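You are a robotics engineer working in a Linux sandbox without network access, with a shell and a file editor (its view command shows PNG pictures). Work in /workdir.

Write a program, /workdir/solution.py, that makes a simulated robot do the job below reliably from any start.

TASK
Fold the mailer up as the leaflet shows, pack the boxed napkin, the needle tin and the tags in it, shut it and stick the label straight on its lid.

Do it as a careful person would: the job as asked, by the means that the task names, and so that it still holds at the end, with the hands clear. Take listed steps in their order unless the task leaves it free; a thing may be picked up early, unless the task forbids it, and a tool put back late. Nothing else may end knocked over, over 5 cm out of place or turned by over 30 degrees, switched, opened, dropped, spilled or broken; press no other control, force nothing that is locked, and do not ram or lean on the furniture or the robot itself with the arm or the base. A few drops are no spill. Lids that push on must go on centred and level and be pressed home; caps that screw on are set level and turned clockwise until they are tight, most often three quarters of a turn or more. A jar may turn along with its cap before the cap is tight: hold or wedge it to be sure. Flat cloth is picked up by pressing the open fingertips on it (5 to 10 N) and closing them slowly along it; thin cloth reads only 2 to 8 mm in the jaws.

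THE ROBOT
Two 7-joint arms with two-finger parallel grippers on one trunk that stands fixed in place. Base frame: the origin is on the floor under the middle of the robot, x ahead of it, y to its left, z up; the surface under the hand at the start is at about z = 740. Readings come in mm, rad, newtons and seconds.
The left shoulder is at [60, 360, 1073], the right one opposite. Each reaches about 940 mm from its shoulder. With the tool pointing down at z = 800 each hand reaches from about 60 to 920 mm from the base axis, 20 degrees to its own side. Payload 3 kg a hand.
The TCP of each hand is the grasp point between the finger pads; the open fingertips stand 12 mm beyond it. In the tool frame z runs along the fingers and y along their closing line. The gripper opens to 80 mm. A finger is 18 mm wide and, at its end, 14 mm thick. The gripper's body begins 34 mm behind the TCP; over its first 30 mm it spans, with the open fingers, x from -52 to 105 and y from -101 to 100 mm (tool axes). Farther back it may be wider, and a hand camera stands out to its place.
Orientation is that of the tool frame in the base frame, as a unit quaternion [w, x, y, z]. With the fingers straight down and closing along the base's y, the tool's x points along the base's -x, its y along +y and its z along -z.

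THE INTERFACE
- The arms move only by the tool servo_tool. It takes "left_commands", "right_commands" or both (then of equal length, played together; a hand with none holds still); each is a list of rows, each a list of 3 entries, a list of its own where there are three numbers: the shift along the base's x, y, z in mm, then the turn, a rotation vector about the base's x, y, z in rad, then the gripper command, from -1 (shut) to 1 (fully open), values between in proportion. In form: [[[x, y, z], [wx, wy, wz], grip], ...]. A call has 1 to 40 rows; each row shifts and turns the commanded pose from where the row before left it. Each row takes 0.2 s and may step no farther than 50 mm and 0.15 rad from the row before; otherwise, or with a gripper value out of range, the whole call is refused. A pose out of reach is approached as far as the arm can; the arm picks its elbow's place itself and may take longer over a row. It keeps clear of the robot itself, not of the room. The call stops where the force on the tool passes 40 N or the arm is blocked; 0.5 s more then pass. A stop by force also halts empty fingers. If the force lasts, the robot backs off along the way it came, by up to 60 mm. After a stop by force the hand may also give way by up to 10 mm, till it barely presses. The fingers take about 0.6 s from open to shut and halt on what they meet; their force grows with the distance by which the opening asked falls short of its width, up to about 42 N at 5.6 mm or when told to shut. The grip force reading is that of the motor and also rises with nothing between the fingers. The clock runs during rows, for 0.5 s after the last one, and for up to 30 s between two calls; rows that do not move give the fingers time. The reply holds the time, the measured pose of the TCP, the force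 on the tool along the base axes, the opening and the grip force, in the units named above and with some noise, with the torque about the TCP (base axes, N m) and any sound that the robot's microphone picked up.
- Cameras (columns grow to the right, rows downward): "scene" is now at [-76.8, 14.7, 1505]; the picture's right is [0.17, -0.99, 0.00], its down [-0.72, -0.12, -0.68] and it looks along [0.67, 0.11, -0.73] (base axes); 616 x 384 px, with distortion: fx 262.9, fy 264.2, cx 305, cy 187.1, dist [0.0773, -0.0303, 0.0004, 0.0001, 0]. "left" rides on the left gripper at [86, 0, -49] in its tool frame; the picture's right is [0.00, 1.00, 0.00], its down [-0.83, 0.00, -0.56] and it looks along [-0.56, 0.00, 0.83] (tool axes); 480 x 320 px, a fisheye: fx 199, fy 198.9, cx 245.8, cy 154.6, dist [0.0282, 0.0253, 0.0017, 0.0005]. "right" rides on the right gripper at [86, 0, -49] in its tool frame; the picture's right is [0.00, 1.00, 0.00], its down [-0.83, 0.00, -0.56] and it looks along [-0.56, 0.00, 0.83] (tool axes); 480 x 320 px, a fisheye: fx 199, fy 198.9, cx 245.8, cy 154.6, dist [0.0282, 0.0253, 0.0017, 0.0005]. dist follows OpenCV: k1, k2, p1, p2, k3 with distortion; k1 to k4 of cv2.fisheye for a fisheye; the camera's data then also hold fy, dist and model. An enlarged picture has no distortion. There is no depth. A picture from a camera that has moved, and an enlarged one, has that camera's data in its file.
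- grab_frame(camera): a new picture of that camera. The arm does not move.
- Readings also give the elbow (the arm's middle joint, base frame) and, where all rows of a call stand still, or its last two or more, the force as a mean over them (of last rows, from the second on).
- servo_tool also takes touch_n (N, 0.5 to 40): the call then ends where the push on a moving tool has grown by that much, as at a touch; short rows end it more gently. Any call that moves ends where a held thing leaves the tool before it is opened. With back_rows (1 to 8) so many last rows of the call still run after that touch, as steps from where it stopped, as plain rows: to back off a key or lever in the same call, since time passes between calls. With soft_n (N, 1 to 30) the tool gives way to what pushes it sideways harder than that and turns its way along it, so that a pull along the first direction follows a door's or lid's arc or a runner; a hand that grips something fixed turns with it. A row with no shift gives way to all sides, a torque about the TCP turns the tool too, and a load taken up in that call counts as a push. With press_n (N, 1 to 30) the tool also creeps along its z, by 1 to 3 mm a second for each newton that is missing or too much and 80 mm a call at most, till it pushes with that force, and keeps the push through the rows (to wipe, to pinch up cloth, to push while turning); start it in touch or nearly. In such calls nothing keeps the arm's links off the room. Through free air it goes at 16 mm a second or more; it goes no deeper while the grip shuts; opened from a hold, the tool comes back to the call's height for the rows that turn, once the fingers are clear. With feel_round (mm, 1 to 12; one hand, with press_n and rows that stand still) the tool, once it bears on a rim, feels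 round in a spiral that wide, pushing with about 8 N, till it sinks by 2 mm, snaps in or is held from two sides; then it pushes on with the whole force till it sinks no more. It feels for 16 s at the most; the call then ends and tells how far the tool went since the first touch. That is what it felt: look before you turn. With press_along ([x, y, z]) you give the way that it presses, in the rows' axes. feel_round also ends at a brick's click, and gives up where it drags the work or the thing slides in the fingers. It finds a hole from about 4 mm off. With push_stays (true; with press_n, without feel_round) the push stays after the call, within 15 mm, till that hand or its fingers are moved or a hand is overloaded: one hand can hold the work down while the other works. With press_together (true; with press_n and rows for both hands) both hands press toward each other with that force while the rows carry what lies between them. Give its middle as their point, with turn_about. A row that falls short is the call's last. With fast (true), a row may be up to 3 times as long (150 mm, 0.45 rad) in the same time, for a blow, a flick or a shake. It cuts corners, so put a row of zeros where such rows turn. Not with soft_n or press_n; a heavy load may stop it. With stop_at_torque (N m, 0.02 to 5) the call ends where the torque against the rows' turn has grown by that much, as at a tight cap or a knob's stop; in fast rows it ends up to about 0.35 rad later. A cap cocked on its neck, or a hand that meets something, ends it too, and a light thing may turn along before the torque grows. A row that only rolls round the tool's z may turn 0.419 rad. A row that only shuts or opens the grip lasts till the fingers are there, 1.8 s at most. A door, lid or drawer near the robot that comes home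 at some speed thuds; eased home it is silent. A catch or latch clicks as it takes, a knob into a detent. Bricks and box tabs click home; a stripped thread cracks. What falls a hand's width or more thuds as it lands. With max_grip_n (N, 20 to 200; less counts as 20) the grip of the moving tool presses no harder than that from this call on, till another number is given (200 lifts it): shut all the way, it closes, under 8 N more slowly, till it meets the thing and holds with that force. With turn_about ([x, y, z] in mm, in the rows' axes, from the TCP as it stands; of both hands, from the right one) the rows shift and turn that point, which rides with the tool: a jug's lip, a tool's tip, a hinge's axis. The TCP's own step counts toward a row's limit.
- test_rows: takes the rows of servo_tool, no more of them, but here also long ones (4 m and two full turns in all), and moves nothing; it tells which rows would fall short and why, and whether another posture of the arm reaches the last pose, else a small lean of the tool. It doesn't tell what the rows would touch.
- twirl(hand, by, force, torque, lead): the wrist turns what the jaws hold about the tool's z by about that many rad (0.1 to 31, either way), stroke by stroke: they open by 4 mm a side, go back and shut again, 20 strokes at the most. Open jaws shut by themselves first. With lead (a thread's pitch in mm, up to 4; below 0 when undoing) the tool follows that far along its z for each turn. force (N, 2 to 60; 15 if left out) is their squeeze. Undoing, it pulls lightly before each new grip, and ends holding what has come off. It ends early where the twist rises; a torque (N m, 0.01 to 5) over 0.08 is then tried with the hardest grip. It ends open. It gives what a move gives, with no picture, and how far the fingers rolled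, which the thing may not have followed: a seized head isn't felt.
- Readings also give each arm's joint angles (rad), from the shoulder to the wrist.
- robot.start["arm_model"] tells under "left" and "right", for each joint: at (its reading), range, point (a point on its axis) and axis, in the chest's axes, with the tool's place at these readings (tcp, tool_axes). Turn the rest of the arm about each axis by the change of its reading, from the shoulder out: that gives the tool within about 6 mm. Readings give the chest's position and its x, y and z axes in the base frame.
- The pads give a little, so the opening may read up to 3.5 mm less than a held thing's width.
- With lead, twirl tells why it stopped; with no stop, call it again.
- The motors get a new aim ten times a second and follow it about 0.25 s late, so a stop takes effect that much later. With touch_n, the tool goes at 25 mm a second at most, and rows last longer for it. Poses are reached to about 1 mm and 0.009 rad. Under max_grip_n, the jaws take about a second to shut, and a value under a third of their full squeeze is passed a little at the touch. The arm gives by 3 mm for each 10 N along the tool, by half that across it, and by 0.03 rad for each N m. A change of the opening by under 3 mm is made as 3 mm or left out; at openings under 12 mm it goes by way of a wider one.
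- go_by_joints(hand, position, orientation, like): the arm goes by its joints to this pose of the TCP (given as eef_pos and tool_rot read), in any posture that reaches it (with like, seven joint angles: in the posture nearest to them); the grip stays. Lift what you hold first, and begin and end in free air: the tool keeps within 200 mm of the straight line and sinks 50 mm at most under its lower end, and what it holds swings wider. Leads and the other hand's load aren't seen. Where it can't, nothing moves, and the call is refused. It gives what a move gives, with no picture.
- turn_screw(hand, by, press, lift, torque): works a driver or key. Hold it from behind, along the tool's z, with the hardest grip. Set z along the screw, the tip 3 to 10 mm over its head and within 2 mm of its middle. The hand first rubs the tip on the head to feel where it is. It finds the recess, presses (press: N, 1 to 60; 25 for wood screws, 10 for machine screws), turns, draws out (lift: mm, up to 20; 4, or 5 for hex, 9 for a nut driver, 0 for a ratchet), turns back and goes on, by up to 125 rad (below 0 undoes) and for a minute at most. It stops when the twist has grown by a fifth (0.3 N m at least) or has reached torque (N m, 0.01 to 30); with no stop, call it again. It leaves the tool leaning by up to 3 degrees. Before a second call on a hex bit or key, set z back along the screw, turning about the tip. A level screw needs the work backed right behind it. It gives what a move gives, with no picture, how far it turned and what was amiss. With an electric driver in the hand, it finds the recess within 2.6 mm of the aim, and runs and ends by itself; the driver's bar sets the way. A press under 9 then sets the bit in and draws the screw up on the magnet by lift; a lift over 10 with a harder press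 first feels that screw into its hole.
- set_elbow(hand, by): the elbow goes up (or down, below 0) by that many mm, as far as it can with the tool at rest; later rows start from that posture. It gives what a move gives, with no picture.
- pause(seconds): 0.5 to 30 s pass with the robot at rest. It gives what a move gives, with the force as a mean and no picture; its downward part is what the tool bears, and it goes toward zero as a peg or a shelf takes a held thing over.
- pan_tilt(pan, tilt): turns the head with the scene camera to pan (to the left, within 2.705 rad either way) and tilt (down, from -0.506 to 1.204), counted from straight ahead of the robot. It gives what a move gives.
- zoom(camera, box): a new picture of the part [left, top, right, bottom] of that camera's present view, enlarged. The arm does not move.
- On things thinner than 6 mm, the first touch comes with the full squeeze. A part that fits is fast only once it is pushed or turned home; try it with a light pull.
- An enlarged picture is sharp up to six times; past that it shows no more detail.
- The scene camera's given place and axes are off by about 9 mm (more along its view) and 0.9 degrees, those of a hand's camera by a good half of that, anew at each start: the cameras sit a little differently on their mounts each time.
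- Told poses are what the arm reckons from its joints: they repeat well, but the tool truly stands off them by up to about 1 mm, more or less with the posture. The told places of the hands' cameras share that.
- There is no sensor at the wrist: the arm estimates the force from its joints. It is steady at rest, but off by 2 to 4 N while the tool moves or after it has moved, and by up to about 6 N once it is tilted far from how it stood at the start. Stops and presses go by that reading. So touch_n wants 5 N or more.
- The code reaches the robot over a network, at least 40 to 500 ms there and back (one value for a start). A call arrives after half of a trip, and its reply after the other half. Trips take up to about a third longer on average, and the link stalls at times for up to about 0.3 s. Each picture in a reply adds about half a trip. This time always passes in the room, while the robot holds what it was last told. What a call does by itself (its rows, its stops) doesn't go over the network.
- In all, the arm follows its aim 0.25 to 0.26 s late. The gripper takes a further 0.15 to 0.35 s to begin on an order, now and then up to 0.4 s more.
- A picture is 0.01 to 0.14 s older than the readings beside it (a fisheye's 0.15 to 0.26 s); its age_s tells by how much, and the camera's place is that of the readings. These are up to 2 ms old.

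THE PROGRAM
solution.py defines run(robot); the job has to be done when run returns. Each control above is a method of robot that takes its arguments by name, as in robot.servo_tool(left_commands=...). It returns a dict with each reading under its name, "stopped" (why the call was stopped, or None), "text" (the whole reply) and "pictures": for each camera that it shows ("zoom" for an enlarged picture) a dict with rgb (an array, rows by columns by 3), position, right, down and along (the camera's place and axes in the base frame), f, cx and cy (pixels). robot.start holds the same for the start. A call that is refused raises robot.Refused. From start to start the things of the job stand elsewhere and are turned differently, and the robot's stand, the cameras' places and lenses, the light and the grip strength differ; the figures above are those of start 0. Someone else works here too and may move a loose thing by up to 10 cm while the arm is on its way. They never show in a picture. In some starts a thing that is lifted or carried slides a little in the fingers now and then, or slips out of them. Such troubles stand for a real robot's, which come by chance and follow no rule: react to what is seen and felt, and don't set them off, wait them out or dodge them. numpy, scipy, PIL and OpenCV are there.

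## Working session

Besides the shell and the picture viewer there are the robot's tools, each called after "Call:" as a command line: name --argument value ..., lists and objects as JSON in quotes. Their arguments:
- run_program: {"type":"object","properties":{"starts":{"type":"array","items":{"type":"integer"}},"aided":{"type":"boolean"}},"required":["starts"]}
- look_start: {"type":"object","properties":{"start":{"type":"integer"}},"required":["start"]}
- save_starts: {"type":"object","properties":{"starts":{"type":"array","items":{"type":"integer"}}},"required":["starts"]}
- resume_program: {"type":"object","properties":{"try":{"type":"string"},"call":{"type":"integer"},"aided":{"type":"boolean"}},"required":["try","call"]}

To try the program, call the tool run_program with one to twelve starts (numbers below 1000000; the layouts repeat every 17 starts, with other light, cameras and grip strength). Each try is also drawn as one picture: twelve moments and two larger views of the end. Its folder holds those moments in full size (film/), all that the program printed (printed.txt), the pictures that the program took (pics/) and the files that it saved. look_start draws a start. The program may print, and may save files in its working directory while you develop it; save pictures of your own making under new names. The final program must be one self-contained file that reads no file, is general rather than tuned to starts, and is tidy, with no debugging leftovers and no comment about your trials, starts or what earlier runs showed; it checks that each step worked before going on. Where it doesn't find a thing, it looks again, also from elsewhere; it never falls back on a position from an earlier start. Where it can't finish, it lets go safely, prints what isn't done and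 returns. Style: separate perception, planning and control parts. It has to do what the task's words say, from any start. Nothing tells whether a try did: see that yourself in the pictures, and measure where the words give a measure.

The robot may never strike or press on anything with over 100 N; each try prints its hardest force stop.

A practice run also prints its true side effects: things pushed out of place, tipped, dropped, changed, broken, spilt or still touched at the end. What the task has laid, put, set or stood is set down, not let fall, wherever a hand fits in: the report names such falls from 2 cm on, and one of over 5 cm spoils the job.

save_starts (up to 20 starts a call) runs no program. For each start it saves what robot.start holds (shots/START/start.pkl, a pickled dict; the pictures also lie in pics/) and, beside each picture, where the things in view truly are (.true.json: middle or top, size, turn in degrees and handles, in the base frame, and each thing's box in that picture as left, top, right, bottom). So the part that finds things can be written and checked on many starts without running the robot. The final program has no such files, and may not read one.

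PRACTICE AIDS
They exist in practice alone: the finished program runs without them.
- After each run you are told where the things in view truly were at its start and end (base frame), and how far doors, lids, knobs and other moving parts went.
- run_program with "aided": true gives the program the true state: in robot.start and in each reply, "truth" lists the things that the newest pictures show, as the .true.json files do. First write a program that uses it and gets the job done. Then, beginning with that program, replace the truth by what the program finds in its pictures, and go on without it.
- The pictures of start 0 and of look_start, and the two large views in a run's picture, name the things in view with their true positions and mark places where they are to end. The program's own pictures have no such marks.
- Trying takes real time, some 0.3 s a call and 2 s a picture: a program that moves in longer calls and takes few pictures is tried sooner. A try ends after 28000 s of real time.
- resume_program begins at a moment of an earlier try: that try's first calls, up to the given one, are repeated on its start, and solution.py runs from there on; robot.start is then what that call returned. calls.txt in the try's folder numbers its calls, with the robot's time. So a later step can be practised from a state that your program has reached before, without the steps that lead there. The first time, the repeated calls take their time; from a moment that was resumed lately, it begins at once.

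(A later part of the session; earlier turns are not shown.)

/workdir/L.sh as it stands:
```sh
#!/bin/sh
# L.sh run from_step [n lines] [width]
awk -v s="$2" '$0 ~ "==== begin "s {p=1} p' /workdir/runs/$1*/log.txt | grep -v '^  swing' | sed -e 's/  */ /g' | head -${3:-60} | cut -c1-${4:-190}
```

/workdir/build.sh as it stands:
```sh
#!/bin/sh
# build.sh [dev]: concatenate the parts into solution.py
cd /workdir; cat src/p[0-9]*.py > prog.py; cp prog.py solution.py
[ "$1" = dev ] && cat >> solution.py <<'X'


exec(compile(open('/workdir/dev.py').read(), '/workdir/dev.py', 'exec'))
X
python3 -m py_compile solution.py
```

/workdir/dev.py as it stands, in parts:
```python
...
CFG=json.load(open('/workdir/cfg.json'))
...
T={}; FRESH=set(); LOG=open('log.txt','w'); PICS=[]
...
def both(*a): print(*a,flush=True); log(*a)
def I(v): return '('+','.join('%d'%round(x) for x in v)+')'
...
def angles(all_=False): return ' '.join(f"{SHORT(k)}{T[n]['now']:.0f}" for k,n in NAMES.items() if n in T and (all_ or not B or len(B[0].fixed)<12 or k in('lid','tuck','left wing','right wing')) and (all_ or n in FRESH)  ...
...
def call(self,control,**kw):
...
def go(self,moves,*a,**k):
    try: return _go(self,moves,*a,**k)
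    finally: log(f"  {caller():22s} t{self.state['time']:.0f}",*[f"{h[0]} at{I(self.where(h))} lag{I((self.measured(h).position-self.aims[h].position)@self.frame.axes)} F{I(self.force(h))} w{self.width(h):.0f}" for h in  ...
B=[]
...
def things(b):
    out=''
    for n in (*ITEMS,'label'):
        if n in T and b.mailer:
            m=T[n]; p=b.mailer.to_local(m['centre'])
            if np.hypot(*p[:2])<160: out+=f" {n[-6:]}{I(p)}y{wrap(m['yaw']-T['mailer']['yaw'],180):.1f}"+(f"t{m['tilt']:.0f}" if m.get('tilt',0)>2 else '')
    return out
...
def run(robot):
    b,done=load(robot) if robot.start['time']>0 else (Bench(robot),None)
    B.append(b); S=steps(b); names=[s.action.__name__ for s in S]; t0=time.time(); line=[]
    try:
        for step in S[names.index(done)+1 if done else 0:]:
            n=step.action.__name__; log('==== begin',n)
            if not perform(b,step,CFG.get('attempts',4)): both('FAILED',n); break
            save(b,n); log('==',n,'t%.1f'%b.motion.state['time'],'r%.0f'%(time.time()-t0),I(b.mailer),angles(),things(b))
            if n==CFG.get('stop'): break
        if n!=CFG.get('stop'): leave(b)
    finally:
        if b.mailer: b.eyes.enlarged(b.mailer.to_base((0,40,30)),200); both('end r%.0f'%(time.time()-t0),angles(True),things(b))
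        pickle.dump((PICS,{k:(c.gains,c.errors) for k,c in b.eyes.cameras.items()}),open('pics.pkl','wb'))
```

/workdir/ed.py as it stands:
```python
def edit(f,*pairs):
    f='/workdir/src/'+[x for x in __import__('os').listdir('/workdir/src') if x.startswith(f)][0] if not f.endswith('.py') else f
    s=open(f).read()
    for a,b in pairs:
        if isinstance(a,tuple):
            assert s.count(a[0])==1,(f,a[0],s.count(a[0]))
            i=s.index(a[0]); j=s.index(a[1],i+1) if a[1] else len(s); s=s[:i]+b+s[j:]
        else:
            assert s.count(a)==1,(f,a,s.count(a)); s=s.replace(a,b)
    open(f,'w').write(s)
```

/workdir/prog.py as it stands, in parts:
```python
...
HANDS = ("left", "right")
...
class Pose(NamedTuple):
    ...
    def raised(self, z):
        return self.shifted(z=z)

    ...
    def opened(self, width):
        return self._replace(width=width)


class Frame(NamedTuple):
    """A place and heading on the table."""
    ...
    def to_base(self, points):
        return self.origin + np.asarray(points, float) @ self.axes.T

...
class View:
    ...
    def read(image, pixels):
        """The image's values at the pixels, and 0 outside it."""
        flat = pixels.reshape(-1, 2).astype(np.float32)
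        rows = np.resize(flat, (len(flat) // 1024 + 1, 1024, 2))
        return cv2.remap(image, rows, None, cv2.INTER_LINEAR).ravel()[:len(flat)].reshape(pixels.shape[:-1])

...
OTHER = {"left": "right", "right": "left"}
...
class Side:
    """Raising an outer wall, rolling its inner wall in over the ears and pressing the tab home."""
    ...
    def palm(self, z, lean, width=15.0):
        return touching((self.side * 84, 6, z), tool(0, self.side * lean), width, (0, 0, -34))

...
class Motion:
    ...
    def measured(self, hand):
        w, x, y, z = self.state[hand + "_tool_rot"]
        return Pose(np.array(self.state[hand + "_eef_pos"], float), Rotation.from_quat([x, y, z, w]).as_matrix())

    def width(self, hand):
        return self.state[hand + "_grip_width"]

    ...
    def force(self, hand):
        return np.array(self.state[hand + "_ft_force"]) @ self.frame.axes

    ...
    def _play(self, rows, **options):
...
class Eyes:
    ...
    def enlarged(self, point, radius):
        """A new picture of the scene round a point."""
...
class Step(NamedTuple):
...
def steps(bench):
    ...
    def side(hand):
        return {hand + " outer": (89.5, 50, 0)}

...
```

```bash
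cd /workdir && ./L.sh 090_start10 left_side 400 170 | grep -E "_press_tab|==|TROUB|_roll_in|_raise_wall|LIKE|pinch|_draw" | sed -e 's/lfe[0-9]* lbe[0-9]* //; s/T66 //; s/lo90 lt9. li8. //' | cut -c1-135 | head -120
```

```text
==== begin left_side
 pinch:1672 t695 l at(-159,0,36) lag(0,0,0) F(1,0,1) w3 | F73 B64 L-86 lt7 li83 lw90 rfe101
 pinch:1672 t716 r at(48,-51,46) lag(0,0,0) F(-3,-2,1) w3 | F91 lt7 li83 ri28 rfe101 rbe81
 _draw_back_wall:1889 t720 l at(-72,134,64) lag(1,-1,0) F(1,-2,0) w50 | F91 B65 L-85 lbe88 lw90 ri28 rfe101 rbe81
 pinch:1672 t722 l at(-73,134,64) lag(0,-1,0) F(-1,-1,-1) w3 | F91 B66 L-87 lbe88 lw90 ri28 rfe101 rbe81
 _draw_back_wall:1891 t726 l at(-73,105,69) lag(0,2,3) F(-3,2,7) w3 | F91 B93 L-114 lbe88 lw90 ri28 rfe101 rbe81
 _raise_wall:1896 t735 l at(-160,23,37) lag(0,1,-1) F(1,-1,-1) w51 | F91 lt7 li83 ri28 rfe101 rbe81
 pinch:1672 t738 l at(-160,22,37) lag(1,0,0) F(3,-1,-1) w3 | F91 lt7 li82 ri28 rfe101 rbe81
 _raise_wall:1898 t740 l at(-150,21,75) lag(-1,-1,-1) F(0,0,-2) w3 | F91 lo29 lt6 li54 ri28 rfe101 rbe81
 _raise_wall:1899 t744 l at(-108,22,105) lag(0,0,0) F(0,-2,2) w3 | F91 lo85 lt4 li-27 lw90 rfe101 rbe81
 _raise_wall:1902 t755 l at(-130,22,95) lag(0,0,0) F(4,-1,-1) w3 | F91 lo53 lt9 li27 lw90 rfe101 rbe81
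 _raise_wall:1903 t758 l at(-131,21,145) lag(0,-1,0) F(1,-1,0) w40 | F91 B78 lt9 li12 lbe88 rt61 ri28 rfe101 rbe81
 _roll_in:1909 t760 l at(-210,5,98) lag(0,-1,0) F(2,-1,-1) w62 | F91 B78 lo47 lt9 li12 rt61 ri28 rfe101 rbe81
 _roll_in:1910 t766 l at(-76,6,78) lag(1,0,0) F(1,1,2) w61 | F91 B78 lo90 lt17 li69 rfe101 rbe81
 _roll_in:1911 t770 l at(-66,6,29) lag(1,0,0) F(1,-1,2) w46 | F91 B78 lo89 lt19 li120 rfe101 rbe81
 _roll_in:1915 t772 l at(-81,6,29) lag(1,0,0) F(4,-2,0) w16 | F91 B78 lo90 lt45 li124 rfe101 rbe81
 ! _press_tab:1920 ['stopped in row 5 (left hand): the held thing left the tool; the commanded pose is now the measured one']
 STOP _press_tab:1920 stopped in row 5 (left hand): the held thing left the tool; the comman
 _press_tab:1920 t779 l at(-90,6,26) lag(1,0,1) F(9,-2,0) w16 | F91 B79 lo90 lt58 li122 rfe101 rbe81
 _press_tab:1925 t780 l at(-91,6,25) lag(3,0,2) F(12,-2,2) w16 | F91 B79 lo90 lt58 li121 rfe101 rbe81
 _press_tab:1925 t782 l at(-91,6,25) lag(3,0,5) F(9,-7,15) w16 | F91 B79 lo90 lt59 li120 rfe101 rbe81
 _press_tab:1925 t783 l at(-90,6,25) lag(3,0,8) F(8,-9,22) w16 | F91 B79 lo90 lt60 li119 rfe101 rbe81
 _press_tab:1925 t784 l at(-90,6,25) lag(3,0,11) F(8,-9,29) w16 | F91 B79 lo90 lt63 li117 rfe101 rbe81
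 _press_tab:1926 t786 l at(-88,6,25) lag(0,0,1) F(4,-1,2) w15 | F91 B80 lo90 lt61 li117 rfe101 rbe81
 _press_tab:1920 t790 l at(-90,6,25) lag(2,0,1) F(9,-2,3) w16 | F91 B80 lo90 lt60 li120 rfe101 rbe81
 _press_tab:1925 t791 l at(-90,6,25) lag(3,0,1) F(10,0,5) w16 | F91 B80 lo90 lt60 li120 rfe101 rbe81
 _press_tab:1925 t792 l at(-90,6,25) lag(3,0,5) F(10,-6,16) w16 | F91 B80 lo90 lt62 li118 rfe101 rbe81
 _press_tab:1925 t794 l at(-90,6,25) lag(3,0,8) F(10,-6,23) w16 | F91 B80 lo90 lt64 li116 rfe101 rbe81
 _press_tab:1925 t795 l at(-90,7,24) lag(3,1,11) F(9,-8,28) w16 | F91 B80 lo90 lt66 li114 rfe101 rbe81
 _press_tab:1925 t796 l at(-90,7,24) lag(4,1,13) F(7,-8,34) w16 | F90 B80 lo90 lt69 li111 rfe101 rbe81
 _press_tab:1926 t798 l at(-88,6,24) lag(0,0,0) F(5,-2,3) w15 | F90 B81 lo90 lt67 li111 rfe101 rbe81
 _draw_back_wall:1889 t808 r at(73,119,80) lag(0,0,0) F(-1,0,0) w50 | F90 B80 L-89 lo90 lt64 li110 rw93
 pinch:1672 t810 r at(73,118,79) lag(0,0,-1) F(-2,-2,0) w3 | F90 B80 L-89 lo90 lt64 li111 rw90
 _draw_back_wall:1891 t812 r at(73,104,82) lag(0,2,0) F(1,1,0) w3 | B91 L-100 lo90 lt65 li110 rbe81 rw89
 _press_tab:1920 t816 l at(-91,6,24) lag(1,0,0) F(1,-2,5) w15 | B91 L-99 lo90 lt64 li115 rbe81 rw90
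 _press_tab:1925 t817 l at(-93,6,24) lag(2,0,1) F(6,-2,7) w15 | B91 L-99 lo90 lt64 li115 rbe81 rw89
 _press_tab:1925 t819 l at(-92,7,24) lag(2,1,4) F(5,-3,14) w15 | B91 L-99 lo90 lt69 li110 rbe81 rw89
 _press_tab:1925 t820 l at(-92,7,24) lag(2,1,7) F(4,-5,21) w15 | B91 L-99 lo90 lt69 li110 rbe81 rw89
 _press_tab:1925 t821 l at(-92,7,24) lag(3,1,10) F(3,-8,30) w15 | B90 L-99 lo90 lt70 li109 rbe81 rw89
 _press_tab:1926 t823 l at(-89,6,24) lag(-1,0,0) F(1,-1,3) w15 | B91 L-99 lo90 lt68 li106 rbe81 rw90
 _press_tab:1920 t828 l at(-94,6,25) lag(1,0,0) F(5,-1,3) w15 | B90 L-98 lo90 lt64 li116 rbe81 rw90
 _press_tab:1925 t829 l at(-96,7,25) lag(1,1,1) F(7,-1,3) w15 | B90 L-98 lo90 lt64 li116 rbe81 rw89
 _press_tab:1925 t830 l at(-96,7,24) lag(2,1,4) F(6,-2,10) w15 | B89 L-97 lo90 lt71 li109 rbe81 rw89
 ! _press_tab:1925 ['heard: click']
 _press_tab:1925 t831 l at(-95,7,22) lag(2,1,5) F(4,-4,15) w15 | B89 L-97 lo90 lt81 li99 rbe81 rw89
 _press_tab:1925 t832 l at(-95,7,22) lag(2,1,7) F(5,-6,18) w15 | B89 L-97 lo90 lt91 li90 rbe81 rw89
 _press_tab:1926 t834 l at(-88,6,24) lag(0,0,0) F(-2,-3,0) w15 | B89 L-96 rbe80 rw90
 _press_tab:1928 t838 l at(-89,6,24) lag(1,0,0) F(0,-4,1) w15 | B89 L-94 rbe80 rw90
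 LIKE confirm:1629 left outer 89.5 true 90 {89.5: 0, 51: -5326}
 LIKE confirm:1629 left outer 89.5 true 90 {89.5: 0, 0: -4107}
== left_side t848.5 r257 (532,208,-89) B89 L-90 lw96 rw90 
==== begin right_side
 pinch:1672 t865 l at(-48,-51,47) lag(0,0,1) F(3,-3,1) w3 | F91 rt61 ri28 rbe80
 _raise_wall:1896 t868 r at(160,22,38) lag(0,0,1) F(1,-2,0) w50 | F91 rt61 ri28 rbe80
 pinch:1672 t870 r at(158,21,38) lag(-2,-1,0) F(-3,-1,-1) w3 | F91 rt56 ri31 rbe80
 _raise_wall:1898 t873 r at(149,22,75) lag(0,0,0) F(-2,-3,-4) w3 | F91 ro26 rt42 ri19 rbe81
 _raise_wall:1899 t877 r at(108,23,105) lag(0,1,0) F(0,-1,0) w3 | F91 ro84 rt-4 ri-20 rbe89
 _raise_wall:1902 t888 r at(130,23,96) lag(-1,1,0) F(-3,-2,-1) w3 | F91 ro50 rt29 ri8 rbe85
 _raise_wall:1903 t890 r at(131,22,145) lag(0,0,0) F(0,-3,0) w40 | F91 B88 rt29 ri4 rw90
 _roll_in:1909 t892 r at(209,7,98) lag(0,1,0) F(0,-2,1) w62 | F91 B88 ro46 rt29 ri4
 _roll_in:1910 t898 r at(76,6,78) lag(-1,0,0) F(1,-1,3) w62 | F91 lfe90 ro90 rt68 ri14 rfe101 rbe90
 _roll_in:1911 t902 r at(67,5,29) lag(-1,-1,0) F(-2,-2,3) w45 | F91 lfe90 ro90 rt98 ri39 rfe96 rbe90
 _roll_in:1915 t904 r at(79,5,30) lag(-3,-1,1) F(-6,0,2) w21 | F91 lfe90 ro89 rt96 ri66 rfe89 rbe89
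 _press_tab:1920 t909 r at(83,5,32) lag(-7,-1,7) F(-10,-3,12) w22 | F91 lfe90 ro89 rt90 ri74 rfe89 rbe89
 _press_tab:1925 t910 r at(83,5,32) lag(-7,-1,8) F(-10,-4,14) w22 | F91 lfe90 ro89 rt90 ri74 rfe89 rbe89
 _press_tab:1925 t911 r at(84,5,32) lag(-7,-1,12) F(-7,-7,22) w22 | F91 lfe90 ro89 rt89 ri76 rfe89 rbe89
 _press_tab:1925 t913 r at(84,5,31) lag(-7,-1,15) F(-7,-7,27) w22 | F90 lfe90 ro89 rt87 ri78 rfe90 rbe89
 _press_tab:1925 t914 r at(83,6,29) lag(-8,0,16) F(-5,-7,30) w22 | F90 lfe90 ro89 rt87 ri79 rfe90 rbe89
 _press_tab:1926 t916 r at(84,6,29) lag(-4,0,4) F(-5,2,8) w19 | F90 lfe90 ro89 rt80 ri89 rfe89 rbe89
 _press_tab:1920 t920 r at(86,5,28) lag(-6,-1,3) F(-9,0,4) w18 | F91 lfe90 ro89 rt74 ri98 rfe89 rbe89
 _press_tab:1925 t921 r at(86,5,28) lag(-5,-1,4) F(-6,-3,8) w18 | F91 lfe90 ro89 rt73 ri100 rfe89 rbe89
 _press_tab:1925 t922 r at(86,5,26) lag(-6,-1,6) F(-6,-2,12) w18 | F91 lfe90 ro89 rt73 ri100 rfe89 rbe89
 _press_tab:1925 t924 r at(86,6,24) lag(-5,-1,7) F(-5,-1,14) w18 | F91 lfe90 ro89 rt73 ri100 rfe89 rbe89
 _press_tab:1925 t925 r at(86,6,24) lag(-5,0,10) F(-3,-3,20) w18 | F91 lfe90 ro89 rt73 ri101 rfe89 rbe89
 _press_tab:1925 t926 r at(86,6,24) lag(-5,0,13) F(0,-6,26) w18 | F91 lfe90 ro89 rt73 ri101 rfe89 rbe89
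 _press_tab:1925 t927 r at(86,6,23) lag(-6,0,16) F(3,-8,33) w18 | F91 lfe90 ro90 rt73 ri101 rfe89 rbe89
 _press_tab:1926 t929 r at(85,5,24) lag(-2,-1,0) F(-3,1,2) w16 | F91 lfe90 ro89 rt72 ri101 rfe89 rbe89
 LIKE confirm:1629 right outer 51 true 51 {89.5: -5938, 51: 0}
 TROUBLE ('the right outer is not folded',) ['perform:2251', 'right_side:1967', '_side:1958', 'confirm:1630'] F91 B88 L-90 lw96 ro51 rt
 LIKE reassess:1642 right outer 50 true 51 {89.5: -2272, 50: 0, 0: -3244}
 LIKE reassess:1642 right outer 50 true 51 {89.5: -2281, 50: 0, 0: -3247}
 pinch:1672 t968 l at(-48,-51,46) lag(0,0,0) F(3,-2,2) w3 | F91 ro50 rt44 ri60 rbe85
 _roll_in:1913 t980 r at(68,6,30) lag(1,0,0) F(-1,-2,1) w45 | F91 lfe90 ro87 rt66 ri74 rfe89 rbe89
 _roll_in:1915 t982 r at(81,5,29) lag(-1,-1,0) F(-5,-1,1) w16 | F91 lfe90 ro89 rt78 ri92 rfe89 rbe89
 _press_tab:1920 t986 r at(86,5,29) lag(-5,-1,4) F(-12,-1,7) w18 | F91 lfe90 ro89 rt74 ri98 rfe89 rbe89
 _press_tab:1925 t987 r at(86,5,29) lag(-5,-1,5) F(-10,-2,10) w18 | F91 lfe90 ro89 rt74 ri98 rfe89 rbe89
 _press_tab:1925 t988 r at(86,5,27) lag(-5,-1,7) F(-9,-5,13) w18 | F91 lfe90 ro89 rt74 ri99 rfe89 rbe89
 _press_tab:1925 t989 r at(86,6,25) lag(-5,-1,8) F(-8,-3,14) w18 | F91 lfe90 ro89 rt74 ri99 rfe89 rbe89
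 _press_tab:1925 t990 r at(86,6,24) lag(-5,0,10) F(-6,-5,20) w18 | F91 lfe90 ro89 rt73 ri100 rfe89 rbe89
 _press_tab:1925 t991 r at(86,6,23) lag(-5,0,13) F(-3,-7,26) w18 | F91 lfe90 ro89 rt73 ri100 rfe89 rbe89
 _press_tab:1925 t992 r at(86,6,23) lag(-5,0,16) F(-1,-7,32) w18 | F91 lfe90 ro89 rt73 ri100 rfe89 rbe89
 _press_tab:1926 t995 r at(86,5,24) lag(-2,-1,0) F(-6,0,1) w17 | F91 lfe90 ro89 rt72 ri101 rfe89 rbe89
 ! _press_tab:1920 ['stopped in row 7 (right hand): the held thing left the tool; the commanded pose is now the measured one']
 STOP _press_tab:1920 stopped in row 7 (right hand): the held thing left the tool; the comma
 _press_tab:1920 t1002 r at(87,5,26) lag(-4,-1,1) F(-8,-1,1) w17 | F91 lfe90 ro90 rt71 ri104 rfe90 rbe89
 _press_tab:1925 t1003 r at(87,5,26) lag(-4,-1,2) F(-8,-1,1) w17 | F91 lfe90 ro90 rt71 ri104 rfe90 rbe89
 _press_tab:1925 t1004 r at(87,5,24) lag(-4,-1,4) F(-7,-3,6) w17 | F91 lfe90 ro90 rt71 ri104 rfe90 rbe89
 _press_tab:1925 t1005 r at(87,5,24) lag(-4,-1,7) F(-4,-4,13) w16 | F91 lfe90 ro90 rt71 ri104 rfe90 rbe89
 _press_tab:1925 t1006 r at(87,6,24) lag(-4,-1,10) F(-1,-7,20) w16 | F91 lfe90 ro90 rt71 ri104 rfe90 rbe89
 _press_tab:1925 t1008 r at(87,6,24) lag(-4,0,13) F(1,-9,26) w16 | F91 lfe90 ro90 rt71 ri104 rfe90 rbe89
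 _press_tab:1925 t1009 r at(87,6,24) lag(-5,0,16) F(4,-12,33) w16 | F91 lfe90 ro90 rt71 ri104 rfe90 rbe90
 ! _press_tab:1926 ['stopped in row 8 (right hand): the held thing left the tool; the commanded pose is now the measured one']
 STOP _press_tab:1926 stopped in row 8 (right hand): the held thing left the tool; the comma
 _press_tab:1926 t1015 r at(87,6,24) lag(-1,0,0) F(-3,0,-1) w15 | F91 lfe90 ro90 rt70 ri105 rfe90 rbe89
 LIKE confirm:1629 right outer 51 true 51 {89.5: -5888, 51: 0}
 TROUBLE ('the right outer is not folded',) ['perform:2251', 'right_side:1967', '_side:1958', 'confirm:1630'] F91 B89 L-88 lw96 ro51 rt
 LIKE reassess:1642 right outer 50 true 51 {89.5: -2274, 50: 0, 0: -3205}
 LIKE reassess:1642 right outer 50 true 51 {89.5: -2285, 50: 0, 0: -3198}
 pinch:1672 t1055 l at(-48,-51,46) lag(0,0,0) F(1,-3,2) w3 | F91 ro50 rt44 ri62 rbe85
 _roll_in:1913 t1067 r at(68,6,30) lag(0,0,0) F(-1,-2,3) w45 | F91 lfe90 ro87 rt64 ri76 rfe89 rbe89
 _roll_in:1915 t1069 r at(82,7,30) lag(-1,1,1) F(-3,-2,1) w16 | F91 lfe90 ro89 rt77 ri93 rfe89 rbe89
 _press_tab:1920 t1073 r at(87,6,29) lag(-4,0,5) F(-11,-2,6) w17 | F91 lfe90 ro89 rt73 ri100 rfe89 rbe89
 _press_tab:1925 t1074 r at(87,6,29) lag(-4,0,6) F(-9,-3,8) w17 | F91 lfe90 ro89 rt73 ri101 rfe89 rbe89
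 _press_tab:1925 t1075 r at(87,7,27) lag(-4,1,7) F(-7,-2,10) w17 | F91 lfe90 ro89 rt72 ri101 rfe89 rbe89
 _press_tab:1925 t1076 r at(87,8,24) lag(-4,2,7) F(-7,-4,13) w17 | F91 lfe90 ro90 rt72 ri101 rfe89 rbe89
 _press_tab:1925 t1077 r at(87,8,24) lag(-4,2,10) F(-5,-6,18) w17 | F91 lfe90 ro90 rt72 ri102 rfe89 rbe89
 _press_tab:1925 t1078 r at(87,8,24) lag(-4,2,13) F(-3,-7,24) w17 | F91 lfe90 ro90 rt72 ri102 rfe89 rbe89
 _press_tab:1925 t1080 r at(87,8,24) lag(-4,2,16) F(0,-10,30) w17 | F91 lfe90 ro90 rt72 ri102 rfe89 rbe89
 _press_tab:1926 t1082 r at(87,7,24) lag(-1,1,0) F(-5,-1,1) w16 | F91 lfe90 ro90 rt72 ri102 rfe89 rbe89
 ! _press_tab:1920 ['stopped in row 5 (right hand): the held thing left the tool; the commanded pose is now the measured one']
```

```bash
cd /workdir && ./L.sh 090_start10 right_side 400 170 | awk '/t1082/{p=1} p' | grep -E "_press_tab|==|TROUB|LIKE|_side|SEE|FIND|_set_in|slide" | sed -e 's/lfe[0-9]* //; s/T66 //; s/lo90 lt9. li8. //' | cut -c1-150 | head -60; grep -nE " (772|904|902|812)\.[0-9] s" runs/090_start10/calls.txt
```

```text
 _press_tab:1926 t1082 r at(87,7,24) lag(-1,1,0) F(-5,-1,1) w16 | F91 ro90 rt72 ri102 rfe89 rbe89
 ! _press_tab:1920 ['stopped in row 5 (right hand): the held thing left the tool; the commanded pose is now the measured one']
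 STOP _press_tab:1920 stopped in row 5 (right hand): the held thing left the tool; the comma
 _press_tab:1920 t1090 r at(88,5,26) lag(-4,-1,1) F(-7,-3,4) w16 | F91 ro90 rt70 ri107 rfe90 rbe90
 _press_tab:1925 t1090 r at(88,5,26) lag(-4,-1,2) F(-7,-1,4) w16 | F91 ro90 rt70 ri107 rfe90 rbe90
 _press_tab:1925 t1092 r at(88,5,24) lag(-4,-1,5) F(-5,-4,9) w15 | F91 ro90 rt70 ri107 rfe90 rbe90
 _press_tab:1925 t1093 r at(88,6,24) lag(-4,0,7) F(-2,-7,16) w15 | F91 ro90 rt70 ri107 rfe90 rbe90
 _press_tab:1925 t1094 r at(88,6,24) lag(-4,0,10) F(0,-8,20) w15 | F91 ro90 rt70 ri107 rfe90 rbe90
 _press_tab:1925 t1095 r at(88,6,24) lag(-4,0,13) F(0,-10,26) w15 | F91 ro90 rt70 ri107 rfe90 rbe90
 _press_tab:1925 t1096 r at(88,6,24) lag(-4,0,16) F(2,-10,31) w15 | F91 ro90 rt70 ri106 rfe90 rbe90
 _press_tab:1926 t1099 r at(87,6,24) lag(-1,0,0) F(-4,-3,3) w14 | F91 ro90 rt70 ri107 rfe90 rbe90
 _side:1956 t1101 r at(87,6,104) lag(0,0,0) F(-2,-3,-1) w26 | F91 lbe89 ro90 rt70 ri107 rbe90
 LIKE confirm:1629 right outer 89.5 true 90 {89.5: 0, 51: -5843}
 LIKE confirm:1629 right outer 89.5 true 90 {89.5: 0, 0: -5047}
== right_side t1109.6 r643 (522,208,-89) rw86 
==== begin place_box
 FIND _spot:1588 label (521,-334,-175) score 0.91 err[ 0.4 -0.5] yaw0.0 z81 0.0s
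 FIND _spot:1589 label (521,-335,-175) score 0.91 err[ 0.1 -0.6] yaw-0.2 z81 0.0s
 FIND _spot:1590 label (521,-335,-175) score 0.91 err[ 0.1 -0.6] yaw-0.2 z81 0.0s
 FIND _spot:1588 tags (458,-163,-172) score 0.85 err[ 1.2 -0.2] yaw0.5 z14 0.0s
 FIND _spot:1589 tags (458,-163,-173) score 0.84 err[ 1.2 -0. ] yaw1.6 z14 0.0s
 FIND _spot:1590 tags (458,-163,-172) score 0.84 err[ 1.2 -0. ] yaw0.8 z14 0.0s
 FIND _spot:1588 boxed napkin (516,-240,-173) score 0.79 err[ 3.9 -1.3] yaw0.1 z14 0.0s
 FIND _spot:1589 boxed napkin (516,-240,-173) score 0.79 err[ 3.8 -1.5] yaw0.3 z14 0.1s
 FIND _spot:1590 boxed napkin (516,-240,-173) score 0.80 err[ 3.7 -1.4] yaw0.3 z14 0.0s
 FIND _spot:1588 needle tin (552,-157,-179) score 0.98 err[-1.3 -1.6] yaw-1.1 z14 0.0s
 FIND _spot:1589 needle tin (552,-156,-179) score 0.98 err[-1.3 -1.3] yaw-1.1 z14 0.1s
 FIND _spot:1590 needle tin (552,-156,-179) score 0.98 err[-1.3 -1.3] yaw-1.1 z14 0.0s
 SEE see:1564 1 (531,207,-86) sup 155 mis 0.08 err[-2.1 -7.5] yaw-2.7 
 SEE see:1567 2 (523,208,-88) sup 220 mis 0.09 err[-1.4 0.1] yaw-0.8 
 SEE see:1564 1 (530,207,-87) sup 115 mis 0.17 err[-2.1 -6.5] yaw-1.8 
 slide:1705 t1135 r at(-4,-111,53) lag(-1,0,0) F(-1,0,5) w3 | 
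== place_box t1138.7 r669 (465,209,-88) 
==== begin napkin
 FIND _spot:1588 boxed napkin (515,-239,-173) score 0.87 err[ 3. -0.] yaw0.1 z14 0.0s
 FIND _spot:1589 boxed napkin (515,-239,-173) score 0.87 err[3.1 0.1] yaw0.1 z14 0.1s
 FIND _spot:1590 boxed napkin (515,-239,-173) score 0.86 err[3.2 0.1] yaw0.1 z14 0.0s
 FIND _spot:1588 tags (458,-164,-171) score 0.98 err[ 0.9 -1.6] yaw-0.4 z14 0.0s
 FIND _spot:1589 tags (458,-165,-171) score 0.98 err[ 0.9 -1.8] yaw-0.3 z14 0.0s
 FIND _spot:1590 tags (458,-165,-171) score 0.98 err[ 0.9 -1.8] yaw-0.3 z14 0.0s
 FIND _spot:1588 needle tin (552,-155,-179) score 0.98 err[-1.3 -0.4] yaw-1.1 z14 0.0s
 FIND _spot:1589 needle tin (552,-156,-180) score 0.98 err[-1.3 -0.7] yaw-0.4 z14 0.1s
 FIND _spot:1590 needle tin (552,-156,-180) score 0.98 err[-1.3 -0.7] yaw-0.4 z14 0.0s
 FIND still_there:1615 boxed napkin (514,-240,-173) score 0.89 err[ 1.7 -1.7] yaw-0.3 z14 0.0s
 FIND still_there:1615 boxed napkin (505,-242,-173) score 0.62 err[-7.3 -1.7] yaw-0.1 z14 0.0s
 FIND _spot:1588 boxed napkin (515,-239,-173) score 0.86 err[2.6 0. ] yaw0.1 z14 0.0s
 FIND _spot:1589 boxed napkin (515,-239,-173) score 0.85 err[3.1 0. ] yaw0.2 z14 0.1s
 FIND _spot:1590 boxed napkin (515,-239,-173) score 0.86 err[3. 0.1] yaw0.2 z14 0.0s
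 FIND _spot:1588 tags (458,-164,-171) score 0.98 err[ 0.5 -1.5] yaw-0.4 z14 0.0s
 FIND _spot:1589 tags (458,-164,-171) score 0.98 err[ 0.5 -1.5] yaw-0.4 z14 0.0s
 FIND _spot:1590 tags (458,-164,-171) score 0.98 err[ 0.5 -1.5] yaw-0.4 z14 0.0s
 FIND _spot:1588 needle tin (552,-155,-179) score 0.95 err[-0.8 -0.4] yaw-1.1 z14 0.0s
 FIND _spot:1589 needle tin (552,-155,-179) score 0.95 err[-0.9 -0.4] yaw-1.1 z14 0.1s
 FIND _spot:1590 needle tin (552,-155,-179) score 0.95 err[-0.9 -0.4] yaw-1.1 z14 0.0s
 FIND still_there:1615 boxed napkin (514,-240,-172) score 0.86 err[ 2.3 -1.8] yaw-0.5 z14 0.0s
 FIND still_there:1615 boxed napkin (505,-242,-173) score 0.64 err[-6.8 -1.7] yaw-0.3 z14 0.0s
 FIND _spot:1588 boxed napkin (515,-239,-173) score 0.87 err[2.6 0. ] yaw0.1 z14 0.0s
 FIND _spot:1589 boxed napkin (513,-239,-173) score 0.88 err[1.3 0.3] yaw-0.1 z14 0.1s
 FIND _spot:1590 boxed napkin (514,-239,-173) score 0.87 err[2.5 0.1] yaw0.4 z14 0.0s
 FIND _spot:1588 tags (458,-164,-171) score 0.98 err[ 0.5 -1.5] yaw-0.4 z14 0.0s
455:455 772.5 s servo_tool
477:477 812.0 s servo_tool
528:528 904.4 s servo_tool
```

```bash
cd /workdir && python3 - <<'E'
from ed import edit
edit('/workdir/dev.py',('''    B.append(b); S=steps(b)''','''    if CFG.get('exp') and robot.start['time']>0:
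        B.append(b); b.motion.aims={h:b.motion.measured(h).opened(b.motion.width(h)) for h in HANDS}; b.motion.call('zoom',camera='scene',box=[150,100,450,300])
        m=T['mailer']; b.mailer=b.motion.frame=Frame(*m['centre'][:2],m['yaw'])
        try: exec(open('/workdir/'+CFG['exp']).read(),{**globals(),'b':b,'motion':b.motion,'bench':b})
        except Trouble as e: both('trouble',e)
        b.eyes.enlarged(b.mailer.to_base((0,40,30)),200); both('end',angles(True),things(b)); return
    B.append(b); S=steps(b)'''))
E
cat > x1.py <<'E'
hand=CFG['hand']; side=Side(hand); holder=OTHER[hand]
motion.aims[holder]=motion.aims[holder].opened(0).raised(-2); motion.aims[hand]=motion.aims[hand].opened(15)
def show(tag): motion.call('zoom',camera='scene',box=[150,100,450,300]); both(tag,'F',I(motion.force(hand)),'w%.1f'%motion.width(hand),'gf%.0f'%motion.state[hand+'_finger_force'],'c',motion.clicks,' '.join(a for a in angles(True).split() if a[0]=='B' or a[:2] in(hand[0]+'t',hand[0]+'i',hand[0]+'o')))
show('start')
motion.go({hand:[side.palm(75,0,15)]},step=2)
motion._play({hand:[motion.aims[hand].opened(0)]*8},max_grip_n=20); show('shut')
for h in (70,67,64,61,58,56,54):
    if motion.force(hand)[2]>32 or motion.clicks: break
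    motion.go({hand:side.palm(h,0,0)},step=1,slack=25); show(h)
motion.go({hand:[side.palm(62,0,0)]},step=1,slack=25); show('back')
motion.go({hand:[side.palm(62,0,15)]*4},step=1,slack=25); show('open')
for h in (59,56):
    motion.go({hand:side.palm(h,-4,15)},step=1,slack=25); show(h)
E
echo '{"exp":"x1.py","hand":"right"}' > cfg.json; ./build.sh dev
```

```text
(no output)
```

Call:
resume_program --try "090_start10" --call 528 --aided true

```text
start 10: the program crashed; ended at 906 s after 3 calls; force stops 0; side effects: mailer front is still touched; mailer right side is still touched; mailer right inner is still touched; picture: runs/091_start10/film.png
truly, at the start (base frame, mm): mailer middle [453.0, 136.0, 741.0], turned -86.0 degrees; boxed napkin middle [512.0, -239.0, 754.0], turned -173.0 degrees; mailer inside top [457.0, 136.0, 743.0], turned -86.0 degrees; needle tin middle [553.0, -155.0, 754.0], turned -180.0 degrees; tags middle [457.0, -163.0, 754.0], turned -171.0 degrees; label middle [521.0, -334.0, 821.0], turned -175.0 degrees; mailer back wall middle [537.0, 142.0, 741.0], turned to -0.0 degrees (shut 90.0, open 0.0); mailer lid middle [619.0, 149.0, 741.0], turned to -0.0 degrees (shut 90.0, open 0.0); label feeder middle [525.0, -379.0, 783.0], turned -175.0 degrees; mailer left lid wing middle [611.0, 249.0, 741.0], turned to 0.0 degrees (shut 90.0, open 0.0); mailer left back ear middle [527.0, 250.0, 741.0], turned to 0.0 degrees (shut 90.0, open 0.0); mailer right lid wing middle [626.0, 48.0, 741.0], turned to 0.0 degrees (shut 90.0, open 0.0); mailer right back ear middle [544.0, 35.0, 741.0], turned to 0.0 degrees (shut 90.0, open 0.0); mailer tuck flap middle [698.0, 155.0, 741.0], turned to -0.0 degrees (shut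 90.0, open 0.0); mailer left outer wall middle [444.0, 257.0, 741.0], turned to -0.0 degrees (shut 90.0, open 0.0); mailer right outer wall middle [462.0, 15.0, 741.0], turned to -0.0 degrees (shut 90.0, open 0.0)
truly, at the end (base frame, mm): mailer middle [520.0, 209.0, 741.0], turned -90.0 degrees; boxed napkin middle [512.0, -239.0, 754.0], turned -173.0 degrees; mailer inside top [524.0, 209.0, 743.0], turned -90.0 degrees; needle tin middle [553.0, -155.0, 754.0], turned -180.0 degrees; tags middle [457.0, -163.0, 754.0], turned -171.0 degrees; label middle [521.0, -334.0, 821.0], turned -175.0 degrees; mailer right inner wall middle [521.0, 137.0, 776.0], turned to 67.0 degrees (shut 90.0, open 0.0); mailer right outer wall middle [521.0, 120.0, 774.0], turned to 89.1 degrees (shut 90.0, open 0.0); mailer right wall top middle [521.0, 123.0, 806.0], turned to 95.3 degrees (shut 90.0, open 0.0); mailer right back ear middle [551.0, 124.0, 773.0], turned to 89.4 degrees (shut 90.0, open 0.0); mailer right front ear middle [493.0, 124.0, 772.0], turned to 89.4 degrees (shut 90.0, open 0.0); mailer left front ear middle [491.0, 294.0, 772.0], turned to 89.5 degrees (shut 90.0, open 0.0); mailer front wall middle [469.0, 209.0, 774.0], turned to 90.8 degrees (shut 90.0, open 0.0); mailer left wall top middle [520.0, 294.0, 806.0], turned to 92.5 degrees (shut 90.0, open 0.0); mailer left inner wall middle [520.0, 290.0, 775.0], turned to 86.9 degrees (shut 90.0, open 0.0); mailer left outer wall middle [520.0, 297.0, 774.0], turned to 89.6 degrees (shut 90.0, open 0.0)
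truly, parts that move: mailer back wall turns from 90 (shut) to 0 (open) degrees: -0 at the start, -0 to 92.6 on the way, 88.5 at the end; mailer lid turns from 90 (shut) to 0 (open) degrees: -0 at the start, -114.1 to -0 on the way, -89.8 at the end; mailer left lid wing turns from 90 (shut) to 0 (open) degrees: 0 at the start, 0 to 96.3 on the way, 96.3 at the end; mailer left back ear turns from 90 (shut) to 0 (open) degrees: 0 at the start, 0 to 90 on the way, 89.4 at the end; mailer right lid wing turns from 90 (shut) to 0 (open) degrees: 0 at the start, 0 to 92.9 on the way, 89.8 at the end; mailer right back ear turns from 90 (shut) to 0 (open) degrees: 0 at the start, 0 to 90 on the way, 89.4 at the end; mailer tuck flap turns from 90 (shut) to 0 (open) degrees: -0 at the start, -0 to 66.5 on the way, 66.4 at the end; mailer left outer wall turns from 90 (shut) to 0 (open) degrees: -0 at the start, -0.2 to 90.5 on the way, 89.6 at the end
start F (-6,0,2) w20.7 gf13 c 0 B89 ro89 rt96 ri66
Traceback (most recent call last):
  File "/workdir/dev.py", line 88, in run
    try: exec(open('/workdir/'+CFG['exp']).read(),{**globals(),'b':b,'motion':b.motion,'bench':b})
         ~~~~^^^^^^^^^^^^^^^^^^^^^^^^^^^^^^^^^^^^^^^^^^^^^^^^^^^^^^^^^^^^^^^^^^^^^^^^^^^^^^^^^^^^^
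  File "<string>", line 5, in <module>
  File "/workdir/dev.py", line 32, in go
    finally: log(f"  {caller():22s} t{self.state['time']:.0f}",*[f"{h[0]} at{I(self.where(h))} lag{I((self.measured(h).position-self.aims[h].position)@self.frame.axes)} F{I(self.force(h))} w{self.width(h):.0f}" for h in moves],'|',angles()+(things(B[0]) if B else ''))
                     ^^^^^^^^^^^^^^
TypeError: unsupported format string passed to NoneType.__format__
```

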